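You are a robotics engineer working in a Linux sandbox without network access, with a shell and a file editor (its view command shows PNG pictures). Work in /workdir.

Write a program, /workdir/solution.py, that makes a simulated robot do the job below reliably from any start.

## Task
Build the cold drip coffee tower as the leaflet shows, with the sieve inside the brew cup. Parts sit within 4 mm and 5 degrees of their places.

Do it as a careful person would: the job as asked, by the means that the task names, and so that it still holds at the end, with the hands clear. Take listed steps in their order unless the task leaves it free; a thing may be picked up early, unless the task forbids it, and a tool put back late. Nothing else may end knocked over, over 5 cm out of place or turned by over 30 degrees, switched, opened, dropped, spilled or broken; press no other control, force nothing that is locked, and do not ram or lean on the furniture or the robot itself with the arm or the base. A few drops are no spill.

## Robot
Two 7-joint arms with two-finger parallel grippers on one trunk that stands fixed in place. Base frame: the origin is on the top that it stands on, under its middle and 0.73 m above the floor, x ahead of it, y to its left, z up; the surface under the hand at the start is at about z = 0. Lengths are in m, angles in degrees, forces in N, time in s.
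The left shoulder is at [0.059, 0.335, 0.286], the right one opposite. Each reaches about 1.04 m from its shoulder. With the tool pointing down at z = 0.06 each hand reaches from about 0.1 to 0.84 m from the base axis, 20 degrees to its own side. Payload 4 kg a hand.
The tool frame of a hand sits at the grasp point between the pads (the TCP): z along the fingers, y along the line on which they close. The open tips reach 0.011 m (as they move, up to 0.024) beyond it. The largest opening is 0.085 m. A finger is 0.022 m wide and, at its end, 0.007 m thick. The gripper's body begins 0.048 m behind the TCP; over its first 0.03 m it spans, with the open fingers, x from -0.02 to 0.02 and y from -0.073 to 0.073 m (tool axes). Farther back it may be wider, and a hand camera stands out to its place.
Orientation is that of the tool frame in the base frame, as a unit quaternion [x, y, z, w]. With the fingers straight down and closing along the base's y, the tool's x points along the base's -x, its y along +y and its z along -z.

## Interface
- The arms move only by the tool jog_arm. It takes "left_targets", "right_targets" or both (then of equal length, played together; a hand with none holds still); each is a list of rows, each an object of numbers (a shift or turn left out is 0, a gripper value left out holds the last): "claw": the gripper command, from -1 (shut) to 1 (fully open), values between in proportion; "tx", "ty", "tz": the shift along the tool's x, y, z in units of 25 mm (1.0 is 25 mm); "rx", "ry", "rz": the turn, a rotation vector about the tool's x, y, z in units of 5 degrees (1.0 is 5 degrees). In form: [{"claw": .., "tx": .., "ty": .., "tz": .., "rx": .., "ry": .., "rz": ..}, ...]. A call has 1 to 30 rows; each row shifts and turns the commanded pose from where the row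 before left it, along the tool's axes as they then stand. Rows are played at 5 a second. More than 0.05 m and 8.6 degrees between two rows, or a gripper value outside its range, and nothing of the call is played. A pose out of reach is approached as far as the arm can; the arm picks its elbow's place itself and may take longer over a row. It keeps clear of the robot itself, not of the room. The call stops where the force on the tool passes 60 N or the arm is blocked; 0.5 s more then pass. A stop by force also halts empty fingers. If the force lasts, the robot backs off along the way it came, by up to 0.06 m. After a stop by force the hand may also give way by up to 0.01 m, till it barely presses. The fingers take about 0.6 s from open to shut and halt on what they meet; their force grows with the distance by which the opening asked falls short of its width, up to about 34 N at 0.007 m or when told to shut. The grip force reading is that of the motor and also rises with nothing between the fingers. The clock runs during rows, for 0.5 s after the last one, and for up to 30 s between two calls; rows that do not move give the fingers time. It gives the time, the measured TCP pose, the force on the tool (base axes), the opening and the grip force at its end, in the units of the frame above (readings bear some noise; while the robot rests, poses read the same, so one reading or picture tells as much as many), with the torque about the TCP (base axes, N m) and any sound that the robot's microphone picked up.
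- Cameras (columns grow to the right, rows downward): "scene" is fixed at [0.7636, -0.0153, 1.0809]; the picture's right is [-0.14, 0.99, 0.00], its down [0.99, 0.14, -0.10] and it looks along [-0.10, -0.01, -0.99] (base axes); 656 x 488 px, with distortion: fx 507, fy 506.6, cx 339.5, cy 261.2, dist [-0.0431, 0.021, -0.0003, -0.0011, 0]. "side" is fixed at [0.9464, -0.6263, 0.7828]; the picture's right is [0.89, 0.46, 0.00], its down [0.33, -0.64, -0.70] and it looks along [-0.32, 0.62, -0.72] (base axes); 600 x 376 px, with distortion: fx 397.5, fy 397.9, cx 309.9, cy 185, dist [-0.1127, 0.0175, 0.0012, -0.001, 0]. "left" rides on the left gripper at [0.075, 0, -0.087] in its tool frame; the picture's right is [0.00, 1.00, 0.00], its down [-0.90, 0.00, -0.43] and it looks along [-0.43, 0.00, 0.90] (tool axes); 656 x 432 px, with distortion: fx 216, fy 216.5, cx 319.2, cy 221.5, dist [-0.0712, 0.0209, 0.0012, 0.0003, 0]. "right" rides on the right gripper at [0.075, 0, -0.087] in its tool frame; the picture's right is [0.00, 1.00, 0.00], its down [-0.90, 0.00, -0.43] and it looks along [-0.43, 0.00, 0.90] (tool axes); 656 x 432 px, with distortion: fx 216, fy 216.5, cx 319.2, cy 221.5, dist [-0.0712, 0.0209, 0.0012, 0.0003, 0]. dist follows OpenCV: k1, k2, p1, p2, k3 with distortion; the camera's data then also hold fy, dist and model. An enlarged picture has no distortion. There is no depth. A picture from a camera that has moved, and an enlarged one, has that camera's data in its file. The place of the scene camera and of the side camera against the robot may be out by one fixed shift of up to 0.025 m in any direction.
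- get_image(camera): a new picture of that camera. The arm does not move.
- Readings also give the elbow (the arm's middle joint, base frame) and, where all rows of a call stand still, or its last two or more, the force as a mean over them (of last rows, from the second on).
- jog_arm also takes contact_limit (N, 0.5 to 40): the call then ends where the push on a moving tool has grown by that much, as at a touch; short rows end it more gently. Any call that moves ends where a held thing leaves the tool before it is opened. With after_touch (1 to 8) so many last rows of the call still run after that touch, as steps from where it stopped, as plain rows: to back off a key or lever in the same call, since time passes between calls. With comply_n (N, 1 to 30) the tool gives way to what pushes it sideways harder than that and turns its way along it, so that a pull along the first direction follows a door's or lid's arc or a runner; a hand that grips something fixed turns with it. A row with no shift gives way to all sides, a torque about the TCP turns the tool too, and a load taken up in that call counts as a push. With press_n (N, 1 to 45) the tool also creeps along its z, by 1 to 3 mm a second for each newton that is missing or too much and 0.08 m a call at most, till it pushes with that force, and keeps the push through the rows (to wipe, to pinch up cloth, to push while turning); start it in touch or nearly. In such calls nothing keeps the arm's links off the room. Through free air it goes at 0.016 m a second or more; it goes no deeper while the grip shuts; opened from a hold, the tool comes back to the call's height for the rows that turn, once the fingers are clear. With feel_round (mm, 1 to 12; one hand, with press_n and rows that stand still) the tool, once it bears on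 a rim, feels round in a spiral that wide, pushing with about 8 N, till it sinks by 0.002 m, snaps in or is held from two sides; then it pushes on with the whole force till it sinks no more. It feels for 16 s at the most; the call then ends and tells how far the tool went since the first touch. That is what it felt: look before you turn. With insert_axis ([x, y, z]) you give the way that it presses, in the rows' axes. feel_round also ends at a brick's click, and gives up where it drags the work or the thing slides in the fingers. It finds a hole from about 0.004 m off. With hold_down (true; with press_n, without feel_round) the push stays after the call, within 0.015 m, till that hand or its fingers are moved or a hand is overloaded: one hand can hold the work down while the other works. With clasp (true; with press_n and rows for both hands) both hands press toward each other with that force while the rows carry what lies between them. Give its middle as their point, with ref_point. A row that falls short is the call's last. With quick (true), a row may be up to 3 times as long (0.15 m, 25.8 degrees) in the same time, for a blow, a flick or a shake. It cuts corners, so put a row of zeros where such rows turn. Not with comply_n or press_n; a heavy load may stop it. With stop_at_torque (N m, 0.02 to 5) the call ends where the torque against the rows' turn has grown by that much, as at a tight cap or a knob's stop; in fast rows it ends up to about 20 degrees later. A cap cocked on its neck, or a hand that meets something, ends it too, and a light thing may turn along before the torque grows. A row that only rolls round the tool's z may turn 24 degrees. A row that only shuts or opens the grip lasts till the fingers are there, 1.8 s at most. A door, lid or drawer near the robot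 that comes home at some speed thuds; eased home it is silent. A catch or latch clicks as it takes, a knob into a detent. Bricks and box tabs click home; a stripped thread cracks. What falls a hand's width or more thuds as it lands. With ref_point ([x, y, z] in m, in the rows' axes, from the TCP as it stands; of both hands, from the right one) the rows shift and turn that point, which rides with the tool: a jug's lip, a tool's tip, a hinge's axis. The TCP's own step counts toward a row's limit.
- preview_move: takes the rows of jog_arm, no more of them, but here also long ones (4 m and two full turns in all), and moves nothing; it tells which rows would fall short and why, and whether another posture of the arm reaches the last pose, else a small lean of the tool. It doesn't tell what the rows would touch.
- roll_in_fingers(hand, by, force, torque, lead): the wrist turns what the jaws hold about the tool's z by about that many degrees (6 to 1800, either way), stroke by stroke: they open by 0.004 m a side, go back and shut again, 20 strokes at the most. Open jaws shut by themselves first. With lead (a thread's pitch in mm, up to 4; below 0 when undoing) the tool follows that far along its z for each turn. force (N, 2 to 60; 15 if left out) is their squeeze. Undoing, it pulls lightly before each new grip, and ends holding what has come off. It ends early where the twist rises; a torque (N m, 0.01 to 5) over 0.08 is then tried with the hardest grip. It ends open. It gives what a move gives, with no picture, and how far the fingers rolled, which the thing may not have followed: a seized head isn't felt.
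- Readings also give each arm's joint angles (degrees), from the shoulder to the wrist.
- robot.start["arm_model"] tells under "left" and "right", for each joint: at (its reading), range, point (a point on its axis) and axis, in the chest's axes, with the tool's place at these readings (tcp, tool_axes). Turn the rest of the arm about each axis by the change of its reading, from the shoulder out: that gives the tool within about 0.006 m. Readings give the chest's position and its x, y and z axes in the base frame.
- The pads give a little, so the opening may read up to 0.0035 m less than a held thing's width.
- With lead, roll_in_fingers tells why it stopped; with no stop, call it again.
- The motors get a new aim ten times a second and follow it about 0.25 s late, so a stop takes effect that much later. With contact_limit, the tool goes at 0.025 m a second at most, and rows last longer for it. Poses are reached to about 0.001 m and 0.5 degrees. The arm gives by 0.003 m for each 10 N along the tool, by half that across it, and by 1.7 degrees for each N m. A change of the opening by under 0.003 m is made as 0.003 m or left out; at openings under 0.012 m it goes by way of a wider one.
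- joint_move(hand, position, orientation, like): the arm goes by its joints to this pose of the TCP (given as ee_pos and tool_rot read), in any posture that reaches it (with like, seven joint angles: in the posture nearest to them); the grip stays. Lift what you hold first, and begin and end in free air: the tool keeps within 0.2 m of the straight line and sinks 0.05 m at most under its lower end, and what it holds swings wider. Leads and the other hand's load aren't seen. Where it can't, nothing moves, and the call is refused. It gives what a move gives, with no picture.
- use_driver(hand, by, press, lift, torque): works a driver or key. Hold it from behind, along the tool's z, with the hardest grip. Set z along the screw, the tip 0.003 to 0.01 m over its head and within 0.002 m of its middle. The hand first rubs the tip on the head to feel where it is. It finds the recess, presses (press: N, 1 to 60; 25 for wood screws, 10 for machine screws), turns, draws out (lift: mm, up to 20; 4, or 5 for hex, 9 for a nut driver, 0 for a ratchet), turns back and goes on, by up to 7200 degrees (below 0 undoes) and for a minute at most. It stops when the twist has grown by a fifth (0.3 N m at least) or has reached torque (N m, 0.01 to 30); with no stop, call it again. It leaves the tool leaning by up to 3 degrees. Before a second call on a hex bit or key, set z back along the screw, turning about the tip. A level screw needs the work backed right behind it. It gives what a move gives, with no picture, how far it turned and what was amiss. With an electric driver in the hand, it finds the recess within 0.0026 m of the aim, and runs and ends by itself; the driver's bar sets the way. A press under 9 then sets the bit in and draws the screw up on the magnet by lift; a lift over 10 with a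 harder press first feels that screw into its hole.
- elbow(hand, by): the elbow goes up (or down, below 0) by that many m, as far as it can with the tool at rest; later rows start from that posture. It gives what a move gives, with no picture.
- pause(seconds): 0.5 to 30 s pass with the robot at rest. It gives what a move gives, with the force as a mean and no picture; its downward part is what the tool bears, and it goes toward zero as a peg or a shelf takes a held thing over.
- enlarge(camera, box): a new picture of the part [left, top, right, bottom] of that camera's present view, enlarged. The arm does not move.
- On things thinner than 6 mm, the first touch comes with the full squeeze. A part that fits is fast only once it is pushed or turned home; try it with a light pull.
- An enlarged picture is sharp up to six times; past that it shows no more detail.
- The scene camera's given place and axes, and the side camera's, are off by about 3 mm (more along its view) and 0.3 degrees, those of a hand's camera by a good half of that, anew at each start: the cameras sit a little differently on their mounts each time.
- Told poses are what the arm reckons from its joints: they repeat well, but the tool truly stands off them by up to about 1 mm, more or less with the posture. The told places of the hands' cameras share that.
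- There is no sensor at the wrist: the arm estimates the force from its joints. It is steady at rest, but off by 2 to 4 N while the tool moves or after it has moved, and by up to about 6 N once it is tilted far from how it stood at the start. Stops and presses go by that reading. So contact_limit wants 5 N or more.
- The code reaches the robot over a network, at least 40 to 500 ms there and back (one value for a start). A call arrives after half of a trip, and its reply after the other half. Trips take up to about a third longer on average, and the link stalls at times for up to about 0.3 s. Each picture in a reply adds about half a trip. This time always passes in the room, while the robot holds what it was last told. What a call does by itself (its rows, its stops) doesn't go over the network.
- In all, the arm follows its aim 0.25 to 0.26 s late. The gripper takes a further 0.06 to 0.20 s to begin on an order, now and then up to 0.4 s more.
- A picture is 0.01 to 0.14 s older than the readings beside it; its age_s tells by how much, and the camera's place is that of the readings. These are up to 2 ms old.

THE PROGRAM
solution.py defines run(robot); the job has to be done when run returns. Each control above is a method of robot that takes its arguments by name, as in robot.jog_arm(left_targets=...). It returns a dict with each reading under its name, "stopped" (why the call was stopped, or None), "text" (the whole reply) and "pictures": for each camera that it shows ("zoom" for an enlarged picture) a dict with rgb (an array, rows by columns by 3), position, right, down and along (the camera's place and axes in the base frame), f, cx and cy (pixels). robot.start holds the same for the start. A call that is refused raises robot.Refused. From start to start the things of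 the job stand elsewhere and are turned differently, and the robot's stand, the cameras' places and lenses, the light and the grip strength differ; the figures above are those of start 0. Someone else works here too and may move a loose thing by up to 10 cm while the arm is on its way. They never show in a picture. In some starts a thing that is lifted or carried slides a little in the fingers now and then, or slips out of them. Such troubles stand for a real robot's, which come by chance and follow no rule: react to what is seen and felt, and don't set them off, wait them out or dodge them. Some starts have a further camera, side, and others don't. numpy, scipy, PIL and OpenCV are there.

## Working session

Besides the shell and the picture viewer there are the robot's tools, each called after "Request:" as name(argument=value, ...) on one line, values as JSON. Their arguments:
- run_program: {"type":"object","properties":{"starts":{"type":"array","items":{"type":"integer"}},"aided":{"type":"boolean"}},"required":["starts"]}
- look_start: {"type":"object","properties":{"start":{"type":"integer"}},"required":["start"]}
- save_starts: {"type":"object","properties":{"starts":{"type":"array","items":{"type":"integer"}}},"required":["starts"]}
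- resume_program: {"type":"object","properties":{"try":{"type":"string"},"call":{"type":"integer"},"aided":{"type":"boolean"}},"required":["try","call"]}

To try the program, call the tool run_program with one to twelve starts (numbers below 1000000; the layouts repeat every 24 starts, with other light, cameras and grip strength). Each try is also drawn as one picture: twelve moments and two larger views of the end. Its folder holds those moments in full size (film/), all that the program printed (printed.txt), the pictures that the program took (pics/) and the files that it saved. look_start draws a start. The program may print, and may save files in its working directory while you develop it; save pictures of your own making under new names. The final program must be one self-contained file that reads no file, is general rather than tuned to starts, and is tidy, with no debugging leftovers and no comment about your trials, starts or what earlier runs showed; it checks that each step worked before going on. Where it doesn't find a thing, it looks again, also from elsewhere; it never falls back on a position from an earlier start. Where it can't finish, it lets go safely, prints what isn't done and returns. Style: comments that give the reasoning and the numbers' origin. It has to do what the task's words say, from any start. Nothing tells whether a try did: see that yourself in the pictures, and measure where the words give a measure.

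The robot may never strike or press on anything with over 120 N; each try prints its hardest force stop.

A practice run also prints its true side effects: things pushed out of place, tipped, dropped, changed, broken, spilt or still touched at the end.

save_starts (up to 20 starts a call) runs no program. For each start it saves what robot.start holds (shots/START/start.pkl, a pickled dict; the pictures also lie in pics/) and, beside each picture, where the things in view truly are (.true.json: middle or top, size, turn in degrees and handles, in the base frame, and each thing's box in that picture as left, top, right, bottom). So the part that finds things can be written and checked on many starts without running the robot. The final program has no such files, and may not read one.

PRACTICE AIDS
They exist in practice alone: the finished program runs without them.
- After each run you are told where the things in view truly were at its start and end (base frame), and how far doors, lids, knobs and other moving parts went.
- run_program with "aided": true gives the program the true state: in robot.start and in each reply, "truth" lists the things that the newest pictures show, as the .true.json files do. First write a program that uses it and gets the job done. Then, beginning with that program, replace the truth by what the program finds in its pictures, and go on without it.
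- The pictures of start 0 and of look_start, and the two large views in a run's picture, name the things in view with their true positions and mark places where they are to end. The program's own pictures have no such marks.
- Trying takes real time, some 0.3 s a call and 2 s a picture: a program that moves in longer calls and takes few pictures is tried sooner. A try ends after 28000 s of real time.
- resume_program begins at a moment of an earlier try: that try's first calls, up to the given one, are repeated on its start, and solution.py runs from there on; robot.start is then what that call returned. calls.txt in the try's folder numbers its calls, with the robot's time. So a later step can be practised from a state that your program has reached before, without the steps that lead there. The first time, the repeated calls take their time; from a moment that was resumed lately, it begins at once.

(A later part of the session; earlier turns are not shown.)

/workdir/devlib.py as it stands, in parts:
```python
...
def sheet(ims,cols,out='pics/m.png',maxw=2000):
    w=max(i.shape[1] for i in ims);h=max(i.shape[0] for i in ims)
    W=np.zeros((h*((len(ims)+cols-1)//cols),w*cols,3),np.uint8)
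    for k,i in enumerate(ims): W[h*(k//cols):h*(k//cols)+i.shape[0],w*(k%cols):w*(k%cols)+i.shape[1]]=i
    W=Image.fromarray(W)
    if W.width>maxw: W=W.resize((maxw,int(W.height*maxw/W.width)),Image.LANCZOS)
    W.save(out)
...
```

```bash
cd /workdir; cat src/e_table.py src/f_plan.py
```

```text
# ---------------------------------------------------------------- what is where

KIT = [RING] * 2 + [RESERVOIR, CARAFE, CUP, DISH, LID, SIEVE] + [LONG_POST] * 3 + [SHORT_POST] * 3 + [ROD]
MAT = 8 * MM  # about the level of the mat's top; the hands' cameras measure it
TILE = 120 * MM  # a part looks much the same anywhere within a square this wide
SURE, LIKELY = 0.45, 0.3  # likeness at which a part counts as found anywhere, and where it is expected


def likeness(views, thing, others):
    colours = [Template(view, [thing], others, MM, True).shares(np.zeros((1, 6)))[1][0] for view in views]
    return agreement(views, [thing], others) * np.mean(colours)


def tiles(low, high):
    """The middles of the squares that cover a level rectangle."""
    counts = np.ceil((high - low)[:2] / TILE).astype(int)
    lines = [(a + b) / 2 + TILE * (np.arange(count) - (count - 1) / 2) for a, b, count in zip(low, high, counts)]
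    return [np.array([x, y, low[2]]) for x in lines[0] for y in lines[1]]


def best_view(views, point):
    return min(views, key=lambda view: np.max(np.abs(view.project(point) / view.size - 0.5)))


class Table:
    """The tower as far as it is built, the loose parts, and what they are laid out on."""

    def __init__(self):
        self.tower, self.loose, self.fixtures = [], [], []
        self.stand = None
        self.level = MAT

    def things(self, *without):
        return [thing for thing in self.tower + self.loose + self.fixtures if thing not in without]

    def missing(self):
        shapes = list(KIT)
        for thing in self.tower[1:] + self.loose:
            shapes.remove(thing.shape)
        return shapes

    def clearance(self, clouds, without=(), hand=None):
        """The least distance of each cloud of points from the things, the leaflet and another hand."""
        points = clouds.reshape(-1, 3)
        # The leaflet's board stands behind the mat, 0.13 m or more from the base's middle. It leans back, 0.27 m high.
        ahead = points[:, 0] - (self.tower[0].pose.p[0] - 0.13)
        gaps = np.minimum(np.maximum((ahead + 0.5 * points[:, 2]) * 0.9, points[:, 2] - 0.28), Shape.BORDER)
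        if hand:
            gaps = np.minimum(gaps, hand.gap(points))
        low, high = points.min(0), points.max(0)
        for thing in self.things(*without):
            first, last = thing.box(Shape.BORDER)
            if np.all(first < high) and np.all(last > low):
                near = np.flatnonzero((points[:, 2] < last[2]) & (points[:, 1] > first[1]) & (points[:, 1] < last[1]))
                gaps[near] = np.minimum(gaps[near], thing.gap(points[near]))
        return gaps.reshape(clouds.shape[:-1]).min(-1)

    def has_room(self, thing):
        """Whether the thing can be there, given the parts known; a fit may be some millimetres out."""
        skin = thing.skin
        return all(np.mean(other.gap(skin) < 1 * MM) < 0.15 and other.gap(thing.middle) > -3 * MM
                   and norm(other.middle - thing.middle) > 15 * MM for other in self.tower + self.loose)

    def confirm(self, views, things):
        """Follows the things where they have shifted a little. Returns those that should be in sight and are not."""
        absent = []
        for thing in things:
            view, others = best_view(views, thing.middle), self.things(thing)
            if view.shows(thing.skin, others).mean() < 0.4 or view.frames(thing.skin).mean() < 0.9:
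                continue
            found, _ = locate([view], thing, others, spans((7, 7, 0)), spans((2, 2, 1), (1, 1, 0)), True)
            if likeness([view], found, others) < LIKELY:
                absent.append(thing)
            elif thing.upright:
                thing.pose = thing.pose.shifted((found.middle - thing.middle) * (1, 1, 0))
        return absent

    def guesses(self, shape, views, places, tilt):
        """The best rough matches of the shape, tilted so far in any direction, in the tiles round the places."""
        blur = 3 * MM if tilt else 2.5 * MM
        shifts = lattice(spans((TILE / 2 / MM, TILE / 2 / MM, 0)), blur, 0)
        sway = np.sin(tilt) * max(shape.height / 2, shape.radius)
        axes = around(1 + int(sway * np.pi / blur / 1.4)) * np.sin(tilt) + UP * np.cos(tilt)
        found = []
        for place in places:
            view = best_view(views, place)
            spots = place + shifts[:, :3] + UP * shape.radius
            colours = view.layers(2.0)[[DIRECTIONS + COLOURS.index(colour) for colour, _, _ in shape.paint]].max(0)
            pixels = np.clip((view.project(spots) / 2).astype(int) + 1, 0, np.array(colours.shape[::-1]) - 1)
            if tilt and np.sum(in_sight(spots[colours[pixels[:, 1], pixels[:, 0]] > 0.5], view.pose.p, self.things())) < 5:
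                continue
            for axis in axes:
                thing = Thing(shape, shape.resting(place, axis, self.level))
                scores = Template(view, [thing], (), blur, True).scores(shifts)
                for _ in range(3):
                    best = np.argmax(scores)
                    found.append((scores[best], Thing(shape, thing.pose.shifted(shifts[best, :3])), view))
                    scores[norm(shifts - shifts[best]) < 20 * MM] = 0
        return sorted(found, key=lambda guess: -guess[0])

    def find(self, shape, views, places, tilts=(0,)):
        """The best match of the shape that is not a part known already, with its likeness."""
        best, best_likeness = None, 0
        for tilt in tilts:
            tried = []
            for _, thing, view in self.guesses(shape, views, places, tilt * DEG):
                if any(norm(thing.middle - other.middle) < 12 * MM and angle(thing.pose.axis, other.pose.axis) < 25 * DEG
                       for other in tried) or not self.has_room(thing):
                    continue
                tried.append(thing)
                others = self.tower + self.loose
                lean = 12 if 0 < tilt < 180 else 0
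                fine = leeway(thing, (2, 2, 10 if lean or shape.holes else 2), lean / 3, 1)
                thing, _ = locate([view], thing, others, leeway(thing, (4, 4, 0), lean), fine, True)
                if shape.holes:
                    thing, = spun([view], [thing], others)
                    thing = thing.twisted(refine([view], [thing], others, fine), thing.middle)
                value = likeness([view], thing, others)
                if value > best_likeness and self.has_room(thing):
                    best, best_likeness = thing, value
                if len(tried) == 6:
                    break
            if best_likeness > SURE + 0.1:
                break
        return best, best_likeness

    def gather(self, views, places, shapes):
        """Looks for the shapes: first upright, and then, with more of the picture explained, fallen over or leaning."""
        for tilts in ((0,), (0, 90, 180, 70, 110, 50, 25)):
            absent = []
            for shape in shapes:
                thing, value = self.find(shape, views, places, [t for t in tilts if t <= (25 if shape.holes else 180)])
                if value > (SURE if len(tilts) == 1 else LIKELY):
                    self.loose.append(thing)
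                else:
                    absent.append(shape)
            shapes = absent

    def note_fixtures(self, views, places):
        """What each part is first seen standing in or on stays there when the part is taken."""
        self.stand, value = self.find(STAND, views, places)
        if value < SURE:
            self.stand = None
        under = {LONG_POST: RACK, ROD: BLOCK, RING: BARS, RESERVOIR: None if self.stand else STAND}
        for thing in self.loose:
            if under.get(thing.shape) and thing.upright:
                self.fixtures.append(Thing(under[thing.shape], Pose(thing.pose.p).raised_to(self.level)))
        self.fixtures += [self.stand] if self.stand else []


# ---------------------------------------------------------------- planning

HOVER = 90 * MM  # how far back along its axis the hand looks at a part, before a grip and after one
ARRIVAL = 30 * MM  # a part arrives this high over its mouth, in case it has slid down in the fingers


class Place:
    """Where a part goes: at an offset from the thing that bears it (figures in mm).

    entry: how far it travels from the mouth to its seat. drop: how far above the seat the fingers must let go.
    """

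    def __init__(self, support, offset, entry, drop=0):
        self.support, self.offset = support, Pose(np.multiply(offset, MM))
        self.entry, self.drop = entry * MM, drop * MM
        self.release = (2 if drop else 4) * MM  # each finger opens by this much; less where there is no room

    @property
    def pose(self):
        return self.support.pose * self.offset


class Grasp:
    """The tool's pose in a part's frame, the width held, the room beside each open finger, and how poor a hold it is."""

    def __init__(self, pose, width, slack, cost):
        self.pose, self.width, self.slack, self.cost = pose, width, slack, cost


@functools.cache
def grasps(shape):
    """Every way to hold the shape across its axis, the best first. A ring is held by its rim, between two holes."""
    found = []
    for rank, (width, z0, z1) in enumerate(shape.grips):
        end = fingertip(width)
        stretch = np.outer(np.arange(z0 + 0.25 * MM, z1, 0.5 * MM), UP)
        heights = z1 + np.r_[np.arange(12, -18, -1.5), np.arange(-18, (z0 - z1) / MM, -12)] * MM
        mounts = [Pose(np.zeros(3))]
        tilts = [0] + [sign * tilt for tilt in (8, 15, 22, 30, 45, 60, 75, 90, 105, 120) for sign in (1, -1)]
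        if shape.holes:
            rim = Pose(around(6)[1] * (shape.radius - width / 2), turn(-30 * DEG * UP))
            mounts, tilts = [rim, rim * spins(2)[1]], [0]
        for tilt, height in itertools.product(tilts, heights):
            R = turn((0, tilt * DEG, 0)) @ DOWN
            # The pad's working face is 18 mm wide and reaches from 2 to 30 mm behind the tip; off draws it back.
            for off in np.array((0, 4, 7, 10, 13) if abs(tilt) > 20 else (0,)) * MM:
                pose = Pose((np.sign(tilt) * off, 0, height) - R[:, 2] * (end - 15 * MM), R)
                x, _, z = pose.local(stretch).T
                contact = np.sum((np.abs(x) < 9 * MM) & (z < end - 2 * MM) & (z > end - 30 * MM)) * 0.5 * MM
                if contact < 3.5 * MM or shape.gap((mounts[0] * pose).at(hand_skin(width + 6 * MM))).min() < 2 * MM:
                    continue
                cost = (abs(tilt) / 18 + 5 * (1 - contact / min(z1 - z0, 28 * MM)) + off / (10 * MM)
                        + (z1 - height) / (60 * MM) + 3 * rank)
                found += [Grasp(mount * pose, width, slack * MM, cost + extra)
                          for mount in mounts for slack, extra in ((8, 0), (4, 1.5))]
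    return sorted(found, key=lambda grasp: grasp.cost)


class Planner:
    """Chooses hands, grasps and ways. Costs are in no unit: 1 is about as bad as a grasp tilted by 18 degrees."""

    def __init__(self, table, arms):
        self.table, self.arms = table, arms
        self.random = np.random.default_rng(0)
        self.whim = 0.0  # grows with each failure, so that the same choice is not made again

    def other(self, arm):
        return self.arms[1 - self.arms.index(arm)]

    def easiest(self, arm, tools, ways, skin, thing, ample, limit=np.inf):
        """The cost and index of the best of the tool poses, each of which must also be good when shifted by the ways."""
        ways = np.array([np.broadcast_to(way, tools.p.shape) for way in ways])
        strains = np.max([arm.strain(tools.shifted(way)) for way in ways], 0)
        costs = 3 * strains ** 2 + 0.1 * np.abs(arm.posture(tools)[3]) + self.whim * self.random.random(len(strains))
        best = None
        for index in np.argsort(costs):
            if costs[index] >= limit - 0.1:
                break
            cloud = tools[index].at(skin)
            if strains[index] > 1 or cloud[:, 2].min() < self.table.level + 2.5 * MM:
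                continue
            gap = self.table.clearance(cloud + ways[:, index, None], [thing]).min()
            cost = costs[index] + 3 * max(0, 1 - gap / ample) ** 2
            if gap > 1.5 * MM and cost < limit:
                limit, best = cost, index
        return (np.inf, None) if best is None else (limit, best)

    def taking(self, arm, thing, grasp, turns, limit=np.inf):
        tools = thing.pose * turns * grasp.pose
        ways = [np.zeros(3), -tools.axis * HOVER / 2, -tools.axis * HOVER, UP * 60 * MM]
        return self.easiest(arm, tools, ways, hand_skin(grasp.width + 2 * grasp.slack), thing, 10 * MM, limit)

    def setting(self, arm, thing, held, width, place, limit=np.inf):
        """The cost and the tool's pose for letting go there, with the tool at the pose held in the part's frame."""
        tools = place.pose.shifted(UP * place.drop) * spins(thing.shape.turns) * held
        ways = [np.zeros(3), -tools.axis * HOVER, UP * (place.entry - place.drop + ARRIVAL)]
        skin = np.r_[hand_skin(width), hand_skin(width + 2 * place.release)]
        cost, index = self.easiest(arm, tools, ways, skin, thing, 4 * MM, limit)
        return cost, None if index is None else tools[index]

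    def choose(self, things, place):
        """The arm, the thing, the grasp and its turn that suit both the taking and the setting down; None if none do."""
        best, limit = None, np.inf
        turns = spins(things[0].shape.turns)
        for grasp in grasps(things[0].shape):
            if grasp.cost > limit - 0.3:
                break
            for arm, thing in itertools.product(self.arms, things):
                cost = grasp.cost - 0.5 * arm.side * thing.middle[1] + 0.3 + self.whim * self.random.random()
                taking, index = self.taking(arm, thing, grasp, turns, limit - cost)
                if index is not None:
                    cost += taking
                    cost += self.setting(arm, thing, grasp.pose, grasp.width, place, limit - cost)[0]
                    if cost < limit:
                        limit, best = cost, (arm, thing, grasp, turns[index:index + 1])
        return best

    def route(self, arm, goal):
        """Poses to pass on the way to the goal: up, across and down, with a way round to a high end if need be."""
        start, skin, without, hand = arm.pose, arm.skin, [arm.load], self.other(arm).hand
        low, high = sorted((start, goal), key=lambda pose: pose.p[2])
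        options = []
        for level in low.p[2] + np.arange(0, 0.36, 0.02):
            top = max(level, high.p[2])
            options.append([low.raised_to(level), high.raised_to(top)])
            if level < top - 0.03:
                options += [[low.raised_to(level), via.raised_to(level), via, high] for via in high.shifted(0.17 * around(8))]
        if low is goal:
            options = [stops[::-1] for stops in options]
        # What slips out of a low hand falls less far, so height costs as well as length.
        costs = [norm(np.diff([pose.p for pose in (start, *stops, goal)], axis=0)).sum() + 0.03 * len(stops)
                 + 0.5 * min(pose.p[2] for pose in stops) for stops in options]
        bearable = max(1.3, arm.strain(start) + 0.05, arm.strain(goal) + 0.05)
        ample = 22 * MM if arm.load else 35 * MM
        best, limit = None, np.inf
        for index in np.argsort(costs):
            if costs[index] >= limit:
                break
            stops = options[index] + [goal]
            *across, down = [arm.line(a, b, 25 * MM) for a, b in zip(stops, stops[1:])]
            if max(arm.strain(leg).max() for leg in (*across, down)) > bearable:
                continue
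            clouds = np.concatenate([leg.at(skin) for leg in across])
            gap = min(self.table.clearance(clouds, without, hand).min(), clouds[..., 2].min() - self.table.level)
            cost = costs[index] + 20 * max(0, ample - gap)
            if gap > 4 * MM and cost < limit and self.table.clearance(down.at(skin), without).min() > 1 * MM:
                best, limit = stops, cost
        if best is None:
            raise Trouble(f"the {arm.name} arm has no clear way to {np.round(goal.p, 3)}")
        return best

    def vantage(self, arm, centre, eyes, costs):
        """The easiest tool pose that puts the camera at one of the eyes, each with a cost of its own, facing centre."""
        ahead, across = arm.mount.axis, arm.mount.R[:, 0]
        sights = [frame_on(ahead + aside * across).T for aside in (0, -0.5, 0.5)]
        rolls = spins(12).R
        R = np.array([frame_on(centre - eye) @ rolls @ sight for eye in eyes for sight in sights]).reshape(-1, 3, 3)
        tools = Pose(np.repeat(eyes, 36, 0) - R @ arm.mount.p, R)
        strains = arm.strain(tools)
        costs = (np.repeat(costs, 36) + 2 * strains ** 2 + 0.6 * angle(tools.axis, -UP) ** 2
                 + 0.15 * norm(turn_between(arm.pose.R, R)))
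        for index in np.argsort(costs):
            cloud = tools[index].at(arm.skin)
            gap = self.table.clearance(cloud, [arm.load], self.other(arm).hand)
            if strains[index] < 1 and min(gap, cloud[:, 2].min() - self.table.level) > 45 * MM:
                return tools[index]
        raise Trouble(f"the {arm.name} arm has no place to look from")

    def watch_pose(self, arm, place):
        """Where the other hand sees the held part, and what bears it, from the side and across this hand's view."""
        watcher, thing = self.other(arm), arm.load
        mouth = place.pose.p + UP * place.entry
        seated = Thing(thing.shape, thing.pose.shifted(place.pose.p - thing.pose.p))
        points = np.r_[seated.skin, thing.skin]
        eyes = np.array([mouth + 0.37 * (np.cos(rise) * around(1, watcher.side * bearing)[0] + np.sin(rise) * UP)
                         for rise in np.array((20, 30, 42)) * DEG for bearing in np.arange(45, 136, 15) * DEG])
        seen = np.array([in_sight(points, eye, [*self.table.things(thing), arm.hand]).mean() for eye in eyes])
        apart = np.sin(angle(eyes - mouth, (arm.pose * arm.mount).p - mouth))
        return self.vantage(watcher, (mouth + thing.middle) / 2, eyes, 3 * (1 - seen) + 2 * (1 - apart))
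```

```bash
cd /workdir; cat src/g_job.py
```

```text
# ---------------------------------------------------------------- the job

# The leaflet's steps: the part, which earlier part of the tower bears it (0 is the base), and the figures of its Place.
# The fingers are too thick to open inside the cup, so the sieve is let go 15 mm over the cup's floor.
STEPS = [(CARAFE, 0, (0, 0, 20), 5),
         *[(LONG_POST, 0, PITCH / MM * way + (0, 0, 6), 14) for way in around(3)],
         (RING, 0, (0, 0, 136), 22),
         (CUP, 5, (0, 0, -23), 32),
         (SIEVE, 6, (0, 0, 5), 55, 15),
         (DISH, 6, (0, 0, 53), 7),
         *[(SHORT_POST, post, (0, 0, 139), 13) for post in (2, 3, 4)],
         (RING, 0, (0, 0, 230), 14),
         (RESERVOIR, 12, (0, 0, -20), 29),
         (LID, 13, (0, 0, 97), 7),
         (ROD, 14, (0, 0, -62), 81)]
TRIES = 8  # for each step


class Job:
    def __init__(self, robot):
        readings = dict(robot.start)
        self.arms = [Arm(robot, name, readings) for name in HANDS]
        self.scene = Camera(robot, "scene")
        self.table = Table()
        self.plan = Planner(self.table, self.arms)
        self.mat = None  # low and high corner
        self.origin = None  # where the part in hand was taken from
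        self.failures = 0  # at the present step

    # ---- moving

    def go(self, arm, goal, within=6 * MM):
        *stops, goal = self.plan.route(arm, goal)
        stride = 28 * MM if arm.load else 45 * MM
        for stop in stops:
            if min(norm(stop.p - arm.pose.p) + 0.1 * norm(turn_between(stop.R, arm.pose.R)), norm(stop.p - goal.p)) > 3 * MM:
                arm.move(stop, stride, max(within, 6 * MM))
        arm.move(goal, stride, within)

    @staticmethod
    def parking(arm):
        """High beside the arm's own end of the mat, where it hides nothing from the scene camera."""
        return Pose((0.42, arm.side * 0.52, 0.34), turn(UP * arm.side * 150 * DEG) @ DOWN)

    def park(self, arm):
        goal = self.parking(arm)
        if arm.load:
            goal = Pose(goal.p, arm.pose.R)
        if norm(arm.pose.p - goal.p) > 30 * MM:
            self.go(arm, goal, 25 * MM)

    # ---- finding things

    def places(self, margin):
        return tiles(self.mat[0] - (margin, margin, 0), self.mat[1] + (margin, margin, 0))

    def scene_views(self, margin):
        """Enlarged pictures along the mat, which overlap by more than a ring's width."""
        low, high = self.mat
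        reach = (high[0] - low[0]) / 2 + margin + 70 * MM
        middles = np.linspace(low[1] + 0.1 - margin, high[1] - 0.1 + margin, 2 + int((high[1] - low[1]) / 0.3))
        return [self.scene.look(camera_pose(self.scene.lens).shifted(self.scene.offset),
                                ((low[0] + high[0]) / 2, y, low[2]) + reach * around(12), [arm.hand for arm in self.arms])
                for y in middles]

    def measure_mat(self, view):
        self.scene.mat, pixels = find_mat(view.rgb)
        self.mat = np.percentile(view.on_level(pixels, self.table.level), (0.5, 99.5), axis=0)

    def learn_hand(self, arm, base):
        """Looks at the base with the hand turned four ways, which parts the camera's error from the base's place."""
        # Nothing as laid out stands higher than 0.17 m.
        over = Pose(base.pose.p * (1, 1, 0) + UP * 0.22, DOWN)
        turns = over * spins(24)
        views = []
        for roll, pitch in ((-135, 0), (-45, 12), (45, 0), (135, -12)):
            tool = turns[np.argmin(np.abs(arm.posture(turns)[3] + arm.side * roll * DEG))]
            if not views:
                arm.move(tool.raised_to(0.3))
            arm.move(tool.twisted(np.r_[0, 0, 0, tool.R[:, 1] * pitch * DEG], base.middle))
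            if not views:
                wide = arm.look(base.surroundings(70 * MM))
                arm.camera.mat = find_mat(wide.rgb)[0]
                base, _ = locate([wide], base, (), spans((45, 45, 0)), leeway(base, (2, 2, 2), 0, 3), True)
            views.append(arm.look(base.surroundings(10 * MM)))
        base = Thing(BASE, Pose(base.pose.p, frame_on(UP, base.pose.R[:, 0])).raised_to(MAT))
        base = calibrate(views, base, leeway(base, (5, 5, 2), 0, 3))
        arm.move(arm.pose.raised_to(0.3))
        arm.move(self.parking(arm), within=25 * MM)
        if min(agreement([view], [base], ()) for view in views) < LIKELY:
            raise Trouble("the base is not where it was seen")
        return base

    def get_ready(self):
        """Finds the base, ties the three cameras together on it, and finds the parts."""
        for arm in self.arms:
            arm.move(arm.pose.raised_to(max(arm.pose.p[2], 0.34)), within=25 * MM)
            arm.move(self.parking(arm), within=25 * MM)
        for camera in (self.scene, *(arm.camera for arm in self.arms)):
            camera.offset, camera.error = np.zeros(3), np.zeros(6)
        whole = self.scene.look()
        self.measure_mat(whole)
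        views = self.scene_views(0)
        seen, value = self.table.find(BASE, views, self.places(0))
        if value < LIKELY:
            raise Trouble("the base is not in sight")
        left = self.learn_hand(self.arms[0], Thing(BASE, seen.pose.raised_to(MAT)))
        right = self.learn_hand(self.arms[1], left)
        if norm(left.pose.p - right.pose.p) > 8 * MM:
            raise Trouble("the base has been moved")
        base = Thing(BASE, Pose((left.pose.p + right.pose.p) / 2, frame_on(UP, left.pose.R[:, 0] + right.pose.R[:, 0])))
        for camera, own in ((self.arms[0].camera, left), (self.arms[1].camera, right), (self.scene, seen)):
            camera.offset = base.pose.p - own.pose.p
        self.table.tower, self.table.level = [base], base.pose.p[2]
        self.measure_mat(whole)
        self.table.gather(views, self.places(0), self.table.missing())
        self.table.note_fixtures(views, self.places(0))

    def survey(self):
        """Checks every loose part from above, and looks for any that is missing: from above, then with the hands."""
        table = self.table
        for arm in self.arms:
            self.park(arm)
        margin = 0.1
        views = self.scene_views(margin)
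        for thing in table.confirm(views, [thing for thing in table.loose if all(arm.load is not thing for arm in self.arms)]):
            table.loose.remove(thing)
        view = best_view(views, table.tower[0].middle)
        if agreement([view], table.tower, table.loose) < LIKELY:
            moved = spun([view], search([view], table.tower, (), spans((110, 110, 0))), ())
            if agreement([view], moved, table.loose) > LIKELY:
                for thing, there in zip(table.tower, moved):
                    thing.pose = there.pose
        table.gather(views, self.places(margin), table.missing())
        low, high = self.mat
        for y in np.linspace(low[1] + 0.05, high[1] - 0.05, 5):
            arm = self.arms[int(y < 0)]
            if not table.missing() or arm.load:
                continue
            centre = np.array([(low[0] + high[0]) / 2, y, table.level])
            self.park(self.plan.other(arm))
            self.go(arm, self.plan.vantage(arm, centre, centre + 0.42 * UP + 0.12 * around(8), np.zeros(8)), 25 * MM)
            view = arm.look(centre + 0.3 * around(12))
            table.gather([view], [place for place in self.places(margin) if abs(place[1] - y) < 0.16], table.missing())

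    # ---- taking

    def inspect(self, arm, thing, tool):
        """Measures the thing from two sides, ending over it, and checks that its neighbours are where they were."""
        table = self.table
        hover = tool.shifted(-tool.axis * HOVER)
        asides = hover.shifted(70 * MM * around(8) + 20 * MM * UP)
        eyes = (asides * arm.mount).p
        parallax = angle(eyes - thing.middle, (hover * arm.mount).p - thing.middle)
        hidden = [1 - in_sight(thing.skin, eye, [Hand(pose, arm.opening), *table.things(thing)]).mean()
                  for eye, pose in zip(eyes, asides)]
        costs = (np.maximum(arm.strain(asides) - 0.5, 0) * 2 + hidden - parallax
                 + np.maximum(1 - table.clearance(asides.at(arm.skin)) / (25 * MM), 0) * 2)
        self.go(arm, asides[np.argmin(costs)])
        views = [arm.look(thing.surroundings(20 * MM))]
        self.go(arm, hover)
        views.append(arm.look(thing.surroundings(20 * MM)))
        others = table.things(thing)
        if thing.upright:
            coarse, fine = leeway(thing, (12, 12, 10), 0, 4), leeway(thing, (2, 2, 2), 2, 2)
        else:
            coarse, fine = leeway(thing, (12, 12, 15), 18, 6), leeway(thing, (2, 2, 2), 4, 2)
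        found, _ = locate(views, thing, others, coarse, fine)
        found, _ = locate(views, found, others, leeway(found, (2, 2, 2), 4, 2), fine)
        if min(likeness([view], found, others) for view in views) < LIKELY:
            raise Lost(thing, "is not where it was seen")
        thing.pose = found.pose
        near = [other for other in table.loose if other is not thing and norm(other.middle - thing.middle) < 0.19]
        if near and self.failures < 3:
            for other in table.confirm([arm.look(np.concatenate([other.surroundings(15 * MM) for other in near]))], near):
                raise Lost(other, "has been moved")

    def take(self, choice, place):
        """Grips the chosen part and lifts it clear. The choice is made anew where a closer look speaks against it."""
        for _ in range(3):
            arm, thing, grasp, spin = choice
            self.park(self.plan.other(arm))
            arm.grip(grasp.width + 2 * grasp.slack)
            planned = (thing.pose * spin * grasp.pose)[0]
            self.inspect(arm, thing, planned)
            tool = (thing.pose * spin * grasp.pose)[0]
            if angle(tool.axis, planned.axis) < 8 * DEG and self.plan.taking(arm, thing, grasp, spin)[1] is not None:
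                break
            choice = self.plan.choose([thing], place)
            if choice is None:
                raise Trouble(f"there is no way to take the {thing.shape.name}")
        else:
            raise Trouble(f"the {thing.shape.name} looks different each time")
        back = tool.shifted(-tool.axis * HOVER)
        if norm(back.p - arm.pose.p) > 5 * MM:
            arm.move(back)
        arm.move(tool.shifted(-tool.axis * 50 * MM), 15 * MM, 0.8 * MM)
        if arm.feel(tool, 4.5 * MM) > 3 * MM:
            arm.move(back, 15 * MM)
            raise Trouble(f"the hand met something on its way to the {thing.shape.name}")
        arm.move(tool, within=1 * MM)
        arm.grip(0)
        if abs(arm.opening - grasp.width) > 4.5 * MM:
            arm.grip(grasp.width + 2 * grasp.slack)
            arm.move(back, 15 * MM)
            raise Lost(thing, "was not between the fingers")
        arm.load, arm.in_hand, arm.held_width = thing, arm.pose.inverse() * thing.pose, arm.opening
        self.origin = thing.pose
        arm.move(arm.pose.shifted(UP * 35 * MM), 7 * MM)
        return arm

    # ---- setting down

    def register(self, views, anchors, thing):
        """Lines the views up on the things that bear the part, so that it is measured against them and not the arms."""
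        others = self.table.things(*anchors)
        twists, weights = [], []
        for view in views:
            count = len(view.marks(anchors, others, 5)[0])
            if count > 60:
                across = frame_on(thing.middle - view.pose.p)
                view.shift = anchors[0].middle - search([view], anchors, others, spans((4, 4, 0), R=across))[0].middle
            twist = refine([view], anchors, others, leeway(anchors[0], (1, 1, 1), 0, 0.3))
            view.shift = view.shift - twist[:3]
            twists.append(np.r_[-view.shift[:2], 0, 0, 0, twist[5]])
            weights.append(count + 20)
        if agreement(views, anchors, others) < LIKELY:
            raise Trouble(f"the {anchors[0].shape.name} is not where it was seen")
        # What the views agree on is taken to be a move of the things themselves.
        twist, about = np.average(twists, 0, weights), anchors[0].middle
        for anchor in anchors:
            anchor.pose = anchor.pose.twisted(twist, about)
        for view in views:
            view.shift = view.shift + twist[:3]
        return twist[:3]

    def sight(self, arm, thing, place, shift, lean):
        """Measures the part with both hands' cameras; it may be so far out (mm, degrees). Tells whether it was seen."""
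        table = self.table
        anchors = table.tower if place.support in table.tower else [place.support] if place.support in table.fixtures else []
        near = np.concatenate([thing.surroundings(shift * MM)] + [anchor.skin for anchor in anchors])
        near = near[(norm(near - place.pose.p - UP * place.entry) < 0.09) | (np.arange(len(near)) < len(thing.skin))]
        views = [one.look(near, [self.plan.other(one).hand]) for one in (arm, self.plan.other(arm))]
        guess = Thing(thing.shape, thing.pose.shifted(self.register(views, anchors, thing) if anchors else 0))
        others = table.things(thing)
        if arm.load:
            # Between the pads a part can slide and swing, but hardly move across them.
            ring = lean / 3 if thing.shape.holes else 0
            coarse = spans((shift, 3, shift), (ring, lean, ring), arm.pose.R)
        else:
            coarse = leeway(guess, (shift, shift, shift), lean)
        found, value = locate(views, guess, others, coarse, leeway(guess, (1.5, 1.5, 1.5), 2, 2))
        if value > LIKELY:
            thing.pose = found.pose
            if arm.load:
                arm.in_hand = arm.pose.inverse() * thing.pose
        return value > LIKELY

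    @staticmethod
    def seat(thing, place):
        """The thing's pose at the place, turned about its axis as little as it may be."""
        seat = place.pose
        R = turn(swing(thing.pose.axis, seat.axis)) @ thing.pose.R
        if thing.shape.holes:
            R = seat.R @ turn(UP * 120 * DEG * np.round(turn_between(seat.R, R)[2] / (120 * DEG)))
        return Pose(seat.p, R)

    def miss(self, thing, place, lift):
        """How far any point of the thing is from where it would be so high over its seat."""
        return norm(thing.skin - self.seat(thing, place).shifted(UP * lift).at(thing.shape.skin)).max()

    def aim(self, arm, place, lift):
        return self.seat(arm.load, place).shifted(UP * lift) * arm.in_hand.inverse()

    def insert(self, arm, place, dither):
        """Lines the held part up just over its mouth and lowers it in. Tells whether it has got down to its seat."""
        thing, over = arm.load, place.entry + 6 * MM
        for _ in range(4):
            arm.move(self.aim(arm, place, over), 8 * MM, 1 * MM)
            if not self.sight(arm, thing, place, 6, 5) and not self.sight(arm, thing, place, 14, 14):
                return False
            if self.miss(thing, place, over) < 2.5 * MM:
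                break
        else:
            return False
        arm.move(self.aim(arm, place, over - 2 * MM).shifted(dither), within=0.6 * MM)
        left = arm.feel(self.aim(arm, place, place.drop).shifted(dither), 2 * MM)
        if self.sight(arm, thing, place, 5, 5):
            left = max(thing.middle[2] - place.pose.p[2] - place.drop - thing.shape.height / 2,
                       self.miss(thing, place, place.drop) - 2 * MM)
        return left < 3 * MM

    def let_go(self, arm, release):
        arm.load = None
        arm.grip(arm.held_width + 2 * release)
        arm.move(arm.pose.shifted(-arm.pose.axis * 25 * MM), 6 * MM)
        arm.move(arm.pose.shifted(-arm.pose.axis * (HOVER - 25 * MM)), 20 * MM)

    def put(self, arm, place):
        """Sets the held part in its place, lets go and checks that it sits there."""
        thing, watcher = arm.load, self.plan.other(arm)
        _, tool = self.plan.setting(arm, thing, arm.in_hand.inverse(), round(arm.held_width, 3), place)
        if tool is None:
            self.put_back(arm)
            raise Trouble(f"the {thing.shape.name} was held badly")
        self.park(watcher)
        self.go(arm, tool.shifted(UP * (place.entry - place.drop + ARRIVAL)))
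        self.go(watcher, self.plan.watch_pose(arm, place), 25 * MM)
        watcher.grip(WIDEST)
        # A second and third attempt are a little to either side, in case the pictures mislead.
        for dither in (np.zeros(3), np.zeros(3), *(1.2 * MM * around(3))):
            if not self.sight(arm, thing, place, 14, 14):
                raise Trouble(f"the {thing.shape.name} is not seen in the hand")
            if self.insert(arm, place, dither):
                break
            arm.move(arm.pose.shifted(UP * (place.pose.p[2] + place.entry + 15 * MM - thing.pose.p[2])), 6 * MM)
        else:
            raise Trouble(f"the {thing.shape.name} does not go in")
        self.let_go(arm, place.release)
        thing.pose = self.seat(thing, place)
        if not self.sight(arm, thing, place, 4, 3) and not self.sight(arm, thing, place, 12, 15):
            raise Lost(thing, "is not in its place")
        if self.miss(thing, place, 0) > 3.5 * MM:
            raise Trouble(f"the {thing.shape.name} does not sit right")
        # Of the measured pose only the play to the side is kept; the rest follows from what bears the part.
        thing.pose = Pose(np.r_[thing.middle[:2], place.pose.p[2]], place.pose.R)

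    def put_back(self, arm):
        tool = self.origin * arm.in_hand.inverse()
        self.go(arm, tool.shifted(UP * 45 * MM), 1 * MM)
        arm.feel(tool, 3 * MM)
        self.let_go(arm, 4 * MM)

    # ---- the steps

    def holder(self):
        return next((arm for arm in self.arms if arm.load), None)

    def free_spot(self, thing):
        """The roomiest spot on the mat near the thing, within easy reach."""
        low, high = self.mat
        spots = thing.middle + lattice(spans((200, 200, 0)), 20 * MM, 0)[:, :3]
        spots[:, 2] = self.table.level
        inset = np.array([1, 1, 0]) * (thing.shape.radius + 15 * MM)
        spots = spots[np.all((spots > low + inset)[:, :2] & (spots < high - inset)[:, :2], 1)]
        room = self.table.clearance(spots[:, None] + thing.shape.skin, [thing])
        best = np.argmax(np.minimum(room, 40 * MM) - 0.05 * norm(spots - thing.middle) - 0.1 * np.maximum(spots[:, 0] - 0.62, 0))
        return Place(Thing(thing.shape, Pose(spots[best])), (0, 0, 0), 0)

    def bring(self, shape, place):
        """Brings a part of that shape to the place. One that no single grasp suits is first stood upright on the mat."""
        arm = self.holder()
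        if arm and arm.load.shape is not shape:
            self.put_back(arm)
            arm = None
        if not arm:
            things = [thing for thing in self.table.loose if thing.shape is shape]
            if not things:
                raise Trouble(f"no {shape.name} is found")
            choice = self.plan.choose(things, place)
            if not choice:
                spot = self.free_spot(things[0])
                first = self.plan.choose(things[:1], spot)
                if first:
                    self.put(self.take(first, spot), spot)
                    choice = self.plan.choose(things, place)
            if not choice:
                raise Trouble(f"there is no way to take the {shape.name}")
            arm = self.take(choice, place)
        thing = arm.load
        self.put(arm, place)
        return thing

    def secure_reservoir(self):
        """The reservoir cannot stand on its spout; off its stand it leans on other parts or may fall on them."""
        stand = self.table.stand
        reservoirs = [thing for thing in self.table.loose if thing.shape is RESERVOIR]
        if stand and reservoirs and norm(reservoirs[0].pose.p - stand.pose.p) > 10 * MM:
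            self.bring(RESERVOIR, Place(stand, (0, 0, 1), 16))
            self.survey()

    def next_step(self):
        shape, support, *figures = STEPS[len(self.table.tower) - 1]
        if len(self.table.tower) == 1 and self.failures < 3:
            self.secure_reservoir()
        thing = self.bring(shape, Place(self.table.tower[support], *figures))
        self.table.loose.remove(thing)
        self.table.tower.append(thing)

    def build(self):
        """Goes through the steps; after any trouble it takes stock of the table and goes on from what it finds."""
        stale = False
        while len(self.table.tower) <= len(STEPS) and self.failures < TRIES:
            try:
                if not self.table.tower:
                    self.get_ready()
                    stale = bool(self.table.missing())
                if stale:
                    self.survey()
                self.next_step()
                stale, self.failures = False, 0
            except Trouble as trouble:
                print(f"Trouble: {trouble}.")
                if isinstance(trouble, Lost) and trouble.thing in self.table.loose:
                    self.table.loose.remove(trouble.thing)
                stale, self.failures = True, self.failures + 1
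            self.plan.whim = 0.7 * max(0, self.failures - 1)

    def finish(self):
        for arm in self.arms:
            try:
                if arm.load:
                    self.put_back(arm)
                if self.table.tower:
                    self.park(arm)
            except Trouble as trouble:
                print(f"Trouble: {trouble}.")
        undone = [step[0].name for step in STEPS[max(len(self.table.tower) - 1, 0):]]
        print("Not in place: " + ", ".join(undone) + "." if undone else "The tower is built.")


def run(robot):
    job = Job(robot)
    job.build()
    job.finish()
```

```bash
cd /workdir; cat dev/hook.py dev/ready.py devlib.py; ls -R runs/010_start2 | head -50; cat runs/010_start2/log.txt; cat runs/010_start2/calls.txt
```

```text
# ================= development hook (never in the final program)
import pickle as _pk, time as _tm, traceback as _tb, os as _os
_LOG = open('log.txt', 'w'); _S = dict(n=0, job=None, t0=_tm.time())
np.set_printoptions(precision=2, suppress=True, linewidth=200)
def log(*a):
    j = _S['job']; print('%6.1f' % (j.arms[0].readings['time_s'] if j else 0), *a, file=_LOG, flush=True)
def _th(t):
    return (t.shape.name, np.array(t.pose.p), np.array(t.pose.R))
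def _vw(v):
    return dict(pic=dict(rgb=cv2.imencode('.png', (v.rgb * 255 + 0.5).astype(np.uint8))[1], position=np.array(v.told.p), right=np.array(v.told.R[:, 0]), down=np.array(v.told.R[:, 1]),
                         along=np.array(v.told.R[:, 2]), f=v.f, cx=v.centre[0], cy=v.centre[1]), name=v.camera.name, error=v.camera.error.copy(), offset=np.array(v.camera.offset), mat=v.camera.mat,
                shift=np.array(v.shift), hands=[(np.array(h.pose.p), np.array(h.pose.R), h.low, h.high) for h in v.hands])
def _dump(tag, **kw):
    _S['n'] += 1; name = 'd%03d_%s.pkl' % (_S['n'], tag.replace(' ', '_'))
    _pk.dump(kw, open(name, 'wb')); return name
def _desc(t):
    return '%s %s tilt %.1f' % (t.shape.name, np.round(t.pose.p * 1000, 1), angle(t.pose.axis, UP) / DEG)
def _wrap(owner, name, after=None, before=None):
    old = owner[name] if isinstance(owner, dict) else getattr(owner, name)
    def new(*a, **k):
        t = _tm.process_time(); b = before(*a, **k) if before else None
        r = old(*a, **k)
        if after: after(r, b, _tm.process_time() - t, *a, **k)
        return r
    if isinstance(owner, dict): owner[name] = new
    else: setattr(owner, name, new)
def _loc(r, b, dt, views, thing, others, coarse, fine, coloured=False):
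    if coloured: return
    n = _dump('loc_' + thing.shape.name, views=[_vw(v) for v in views], thing=_th(thing), found=_th(r[0]), others=[_th(o) for o in others], coarse=coarse, fine=fine)
    log('  locate', n[:4], _desc(r[0]), 'moved', (r[0].middle - thing.middle) * 1000, '%.1fdeg' % (norm(turn_between(thing.pose.R, r[0].pose.R)) / DEG), 'agr', np.array([agreement([v], [r[0]], others) for v in views]), 'shifts', *[v.shift * 1000 for v in views], '%.1fs' % dt)
_wrap(globals(), 'locate', _loc)
def _gather(r, b, dt, self, views, places, shapes):
    if not shapes: return
    n = _dump('gather', views=[_vw(v) for v in views], places=places, shapes=[s.name for s in shapes], before=b, tower=[_th(t) for t in self.tower], fixtures=[_th(t) for t in self.fixtures], loose=[_th(t) for t in self.loose], level=self.level, truth=_S['truth'])
    log('gather', n[:4], '%.1fs' % dt, 'missing', [s.name for s in self.missing()])
    for t in self.loose[len(b):]: log('   ', _desc(t), '%.2f' % likeness([best_view(views, t.middle)], t, self.things(t)))
_wrap(Table, 'gather', _gather, lambda self, *a: [_th(t) for t in self.loose])
def _confirm(r, b, dt, self, views, things):
    n = _dump('confirm', views=[_vw(v) for v in views], things=[_th(t) for t in things], all=[_th(t) for t in self.things()]) if r else '-'
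    log('  confirm', n[:4], [(t.shape.name, round(float(likeness([best_view(views, t.middle)], t, self.things(t))), 2)) for t in things], 'ABSENT' * bool(r), [t.shape.name for t in r])
_wrap(Table, 'confirm', _confirm)
_wrap(Table, 'note_fixtures', lambda r, b, dt, self, *a: log('stand', self.stand and _desc(self.stand)))
_wrap(globals(), 'calibrate', lambda r, b, dt, views, *a: log('calibrate', views[0].camera.name, _desc(r), views[0].camera.error[:3] * 1000, views[0].camera.error[3:] / DEG, np.array([agreement([v], [r], ()) for v in views]), *[v.shift * 1000 for v in views]))
_wrap(Planner, 'choose', lambda r, b, dt, *a: log('CHOOSE', r and (r[0].name, _desc(r[1]), 'tilt %.0f' % (angle(r[2].pose.axis, -UP) / DEG), r[2].pose.p * 1000, 'slack', r[2].slack, 'cost %.2f' % r[2].cost), '%.1fs' % dt))
def _move(r, b, dt, self, goal, *a, **k):
    e = norm(self.pose.p - goal.p) * 1000
    j = np.array(self.readings[self.name + '_joint angles'])
    if _S.get('verbose') or e > 2 or np.any(np.abs(j) > (168, 120, 168, 142, 168, 114, 170)):
        log('    move', self.name, goal.p, 'err %.1f mm %.2f deg' % (e, norm(turn_between(self.pose.R, goal.R)) / DEG), 'j', j.round().astype(int), 'pred', np.round(np.array(self.posture(self.pose)[1:]) / DEG).astype(int), 'strain %.2f' % self.strain(self.pose))
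_wrap(Arm, 'move', _move)
_wrap(Arm, 'feel', lambda r, b, dt, self, *a: log('  feel', self.name, 'left %.1f' % (r * 1000), 'F', np.array(self.readings[self.name + '_ft_force']), 'j', np.round(self.readings[self.name + '_joint angles']).astype(int), self.readings['stopped'] or ''))
_wrap(Arm, 'grip', lambda r, b, dt, self, w: log('  grip', self.name, '%.1f -> %.1f' % (w * 1000, self.opening * 1000), self.readings[self.name + '_gripper_force']))
def _jog(r, b, dt, self, *a, **k):
    t = self.readings['text'].split('time_s')[0].strip()
    snd = [l for l in self.readings['text'].split('\n') if 'sound' in l.lower() or 'heard' in l.lower()]
    if len(t) > 2 or snd: log('    TEXT', t[:200], snd)
_wrap(Arm, 'jog', _jog)
_wrap(Planner, 'route', lambda r, b, dt, self, arm, goal: (dt > 3 or _S.get('verbose')) and log('    route', arm.name, len(r), '%.1fs' % dt))
_wrap(Job, 'insert', lambda r, b, dt, self, arm, place, d: log('  insert', r, 'miss %.1f' % (self.miss(arm.load, place, place.drop) * 1000)))
_wrap(Job, 'next_step', lambda r, b, dt, self: log('PLACED', _desc(self.table.tower[-1]), 'cpu %.0f real %.0f' % (dt, _tm.time() - _S['t0'])))
_old_trouble = Trouble.__init__
def _tr(self, msg): _old_trouble(self, msg); log('TROUBLE', msg)
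Trouble.__init__ = _tr
def run(robot):
    job = _S['job'] = Job(robot); _S['truth'] = robot.start.get('truth')
    try:
        dev(job, robot)
    except Exception:
        log(_tb.format_exc()); print(_tb.format_exc()[-1200:])
    log('END real %.0f' % (_tm.time() - _S['t0']))
def dev(job, robot):
    job.build(); job.finish()
def dev(job, robot):
    _S['verbose'] = True
    job.get_ready()
    log('offsets', job.scene.offset * 1000, *[a.camera.offset * 1000 for a in job.arms], 'mat', job.mat.ravel())
import pickle,glob,json,sys,time,os
for f in sorted(glob.glob('/workdir/src/*.py')): exec(compile(open(f).read(),f,'exec'))
from PIL import Image,ImageDraw
np.set_printoptions(precision=4,suppress=True,linewidth=200)
def overlay(view,things,others=(),up=1,gamma=0.7,label='',sp=5):
    im=cv2.resize((view.rgb**gamma*255).astype(np.uint8),None,fx=up,fy=up,interpolation=cv2.INTER_CUBIC)
    if things:
        pts,tg=view.marks(things,others,sp); px=view.project(pts)
        m,_,w=view.misses(pts,tg,things[0].middle,2.5)
        for p,cc in zip(px,w):
            cv2.circle(im,tuple(np.round(((p+0.5)*up-0.5)*16).astype(int)),int(12*up**0.5),(0,0,255) if cc>0.4 else (255,0,0),-1,cv2.LINE_AA,4)
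    cv2.putText(im,label,(3,14),0,0.5,(255,255,0),1)
    return im
def sheet(ims,cols,out='pics/m.png',maxw=2000):
    w=max(i.shape[1] for i in ims);h=max(i.shape[0] for i in ims)
    W=np.zeros((h*((len(ims)+cols-1)//cols),w*cols,3),np.uint8)
    for k,i in enumerate(ims): W[h*(k//cols):h*(k//cols)+i.shape[0],w*(k%cols):w*(k%cols)+i.shape[1]]=i
    W=Image.fromarray(W)
    if W.width>maxw: W=W.resize((maxw,int(W.height*maxw/W.width)),Image.LANCZOS)
    W.save(out)
def fitcircle(views,thing,r,z,freez=True,reach=6,others=()):
    pose=thing.pose
    for rc in(reach,4,3,2,2):
        A=[];B=[]
        for v in views:
            w=around(90); P=pose.at(UP*z+r*w)
            # visibility is judged at the model's nearest corner
            c=thing.shape.outline[np.argmin(norm(thing.shape.outline-(r,z)))]
            ok=v.shows(pose.at(UP*c[1]+c[0]*w),[thing,*others])&v.frames(P)
            P=P[ok];w=w[ok]@pose.R.T
            if not len(P): continue
            m,S,W=v.misses(P,np.cross(pose.axis,w),pose.p,rc); g=S[:,:3]; W=np.sqrt(W)
            A.append(np.c_[(g*w).sum(1),g@pose.axis]*W[:,None]);B.append(m*W)
        if not A: return None
        A=np.concatenate(A);B=np.concatenate(B)
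        if not freez: A[:,1]=0
        x=np.linalg.solve(A.T@A+np.eye(2)*1e5,A.T@B); r+=x[0];z+=x[1]
    return round(float(r*1000),2),round(float(z*1000),2),round(float(np.std(B-A@x)),2),len(B)
runs/010_start2:
calls.txt
film
film.png
log.txt
pics
printed.txt
solution.py

runs/010_start2/film:
00_0s.png
01_0s.png
02_7s.png
03_7s.png
04_7s.png
05_7s.png
06_13s.png
07_13s.png
08_13s.png
09_13s.png
10_14s.png
11_14s.png

runs/010_start2/pics:
000_left.json
000_left.png
000_right.json
000_right.png
000_scene.json
000_scene.png
000_side.json
000_side.png
007_zoom.json
007_zoom.png
008_zoom.json
008_zoom.png
009_zoom.json
009_zoom.png
   1.8     move left [0.44 0.14 0.34] err 0.4 mm 0.00 deg j [ -2  19 -40  82  12  83 142] pred [ 13  84 141] strain 0.80
   7.0     move left [0.42 0.52 0.34] err 0.3 mm 0.21 deg j [-30  13  -2  85   0  82  58] pred [ 2 82 56] strain 0.00
   8.0     move right [ 0.48 -0.25  0.34] err 0.4 mm 0.11 deg j [-32  33 -75  80  32  91 140] pred [ -31   91 -139] strain 0.76
  13.2     move right [ 0.42 -0.52  0.34] err 0.4 mm 0.16 deg j [-56  17 -39  84  10  82  48] pred [-11  83 -46] strain 0.00
  13.2 TROUBLE the base is not in sight
  13.2 Traceback (most recent call last):
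  File "solution.py", line 1624, in run
    dev(job, robot)
    ~~~^^^^^^^^^^^^
  File "solution.py", line 1632, in dev
    job.get_ready()
    ~~~~~~~~~~~~~^^
  File "solution.py", line 1236, in get_ready
    raise Trouble("the base is not in sight")
<run_path>.Trouble: the base is not in sight

  13.2 END real 15
1 1.8 s jog_arm
2 7.0 s jog_arm
3 8.0 s jog_arm
4 13.2 s jog_arm
5 13.3 s enlarge
6 13.5 s enlarge
7 13.6 s enlarge
```

```bash
cd /workdir; python -c "
from PIL import Image
import json
for n in (7,8,9):
    print(Image.open(f'runs/010_start2/pics/00{n}_zoom.png').size, open(f'runs/010_start2/pics/00{n}_zoom.json').read()[:600])
from devlib import *
sheet([np.array(Image.open(f'runs/010_start2/pics/00{n}_zoom.png')) for n in (7,8,9)],3)
"
```

```text
(656, 489) {"position": [0.6697, 0.1424, 1.1033], "right": [-0.9972, -0.0745, 0.0], "down": [-0.0736, 0.9851, -0.1555], "along": [0.0116, -0.155, -0.9878], "f": 481.6, "cx": 338.6, "cy": 261.5, "age_s": 0.03}
(656, 489) {"position": [0.6697, 0.1424, 1.1033], "right": [-0.9972, -0.0745, 0.0], "down": [-0.0736, 0.9851, -0.1555], "along": [0.0116, -0.155, -0.9878], "f": 2117.2, "cx": 1289.4, "cy": 1144.7, "age_s": 0.02}
(656, 489) {"position": [0.6697, 0.1424, 1.1033], "right": [-0.9972, -0.0745, 0.0], "down": [-0.0736, 0.9851, -0.1555], "along": [0.0116, -0.155, -0.9878], "f": 2138.8, "cx": 1285.8, "cy": 1155.9, "age_s": 0.047}
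```

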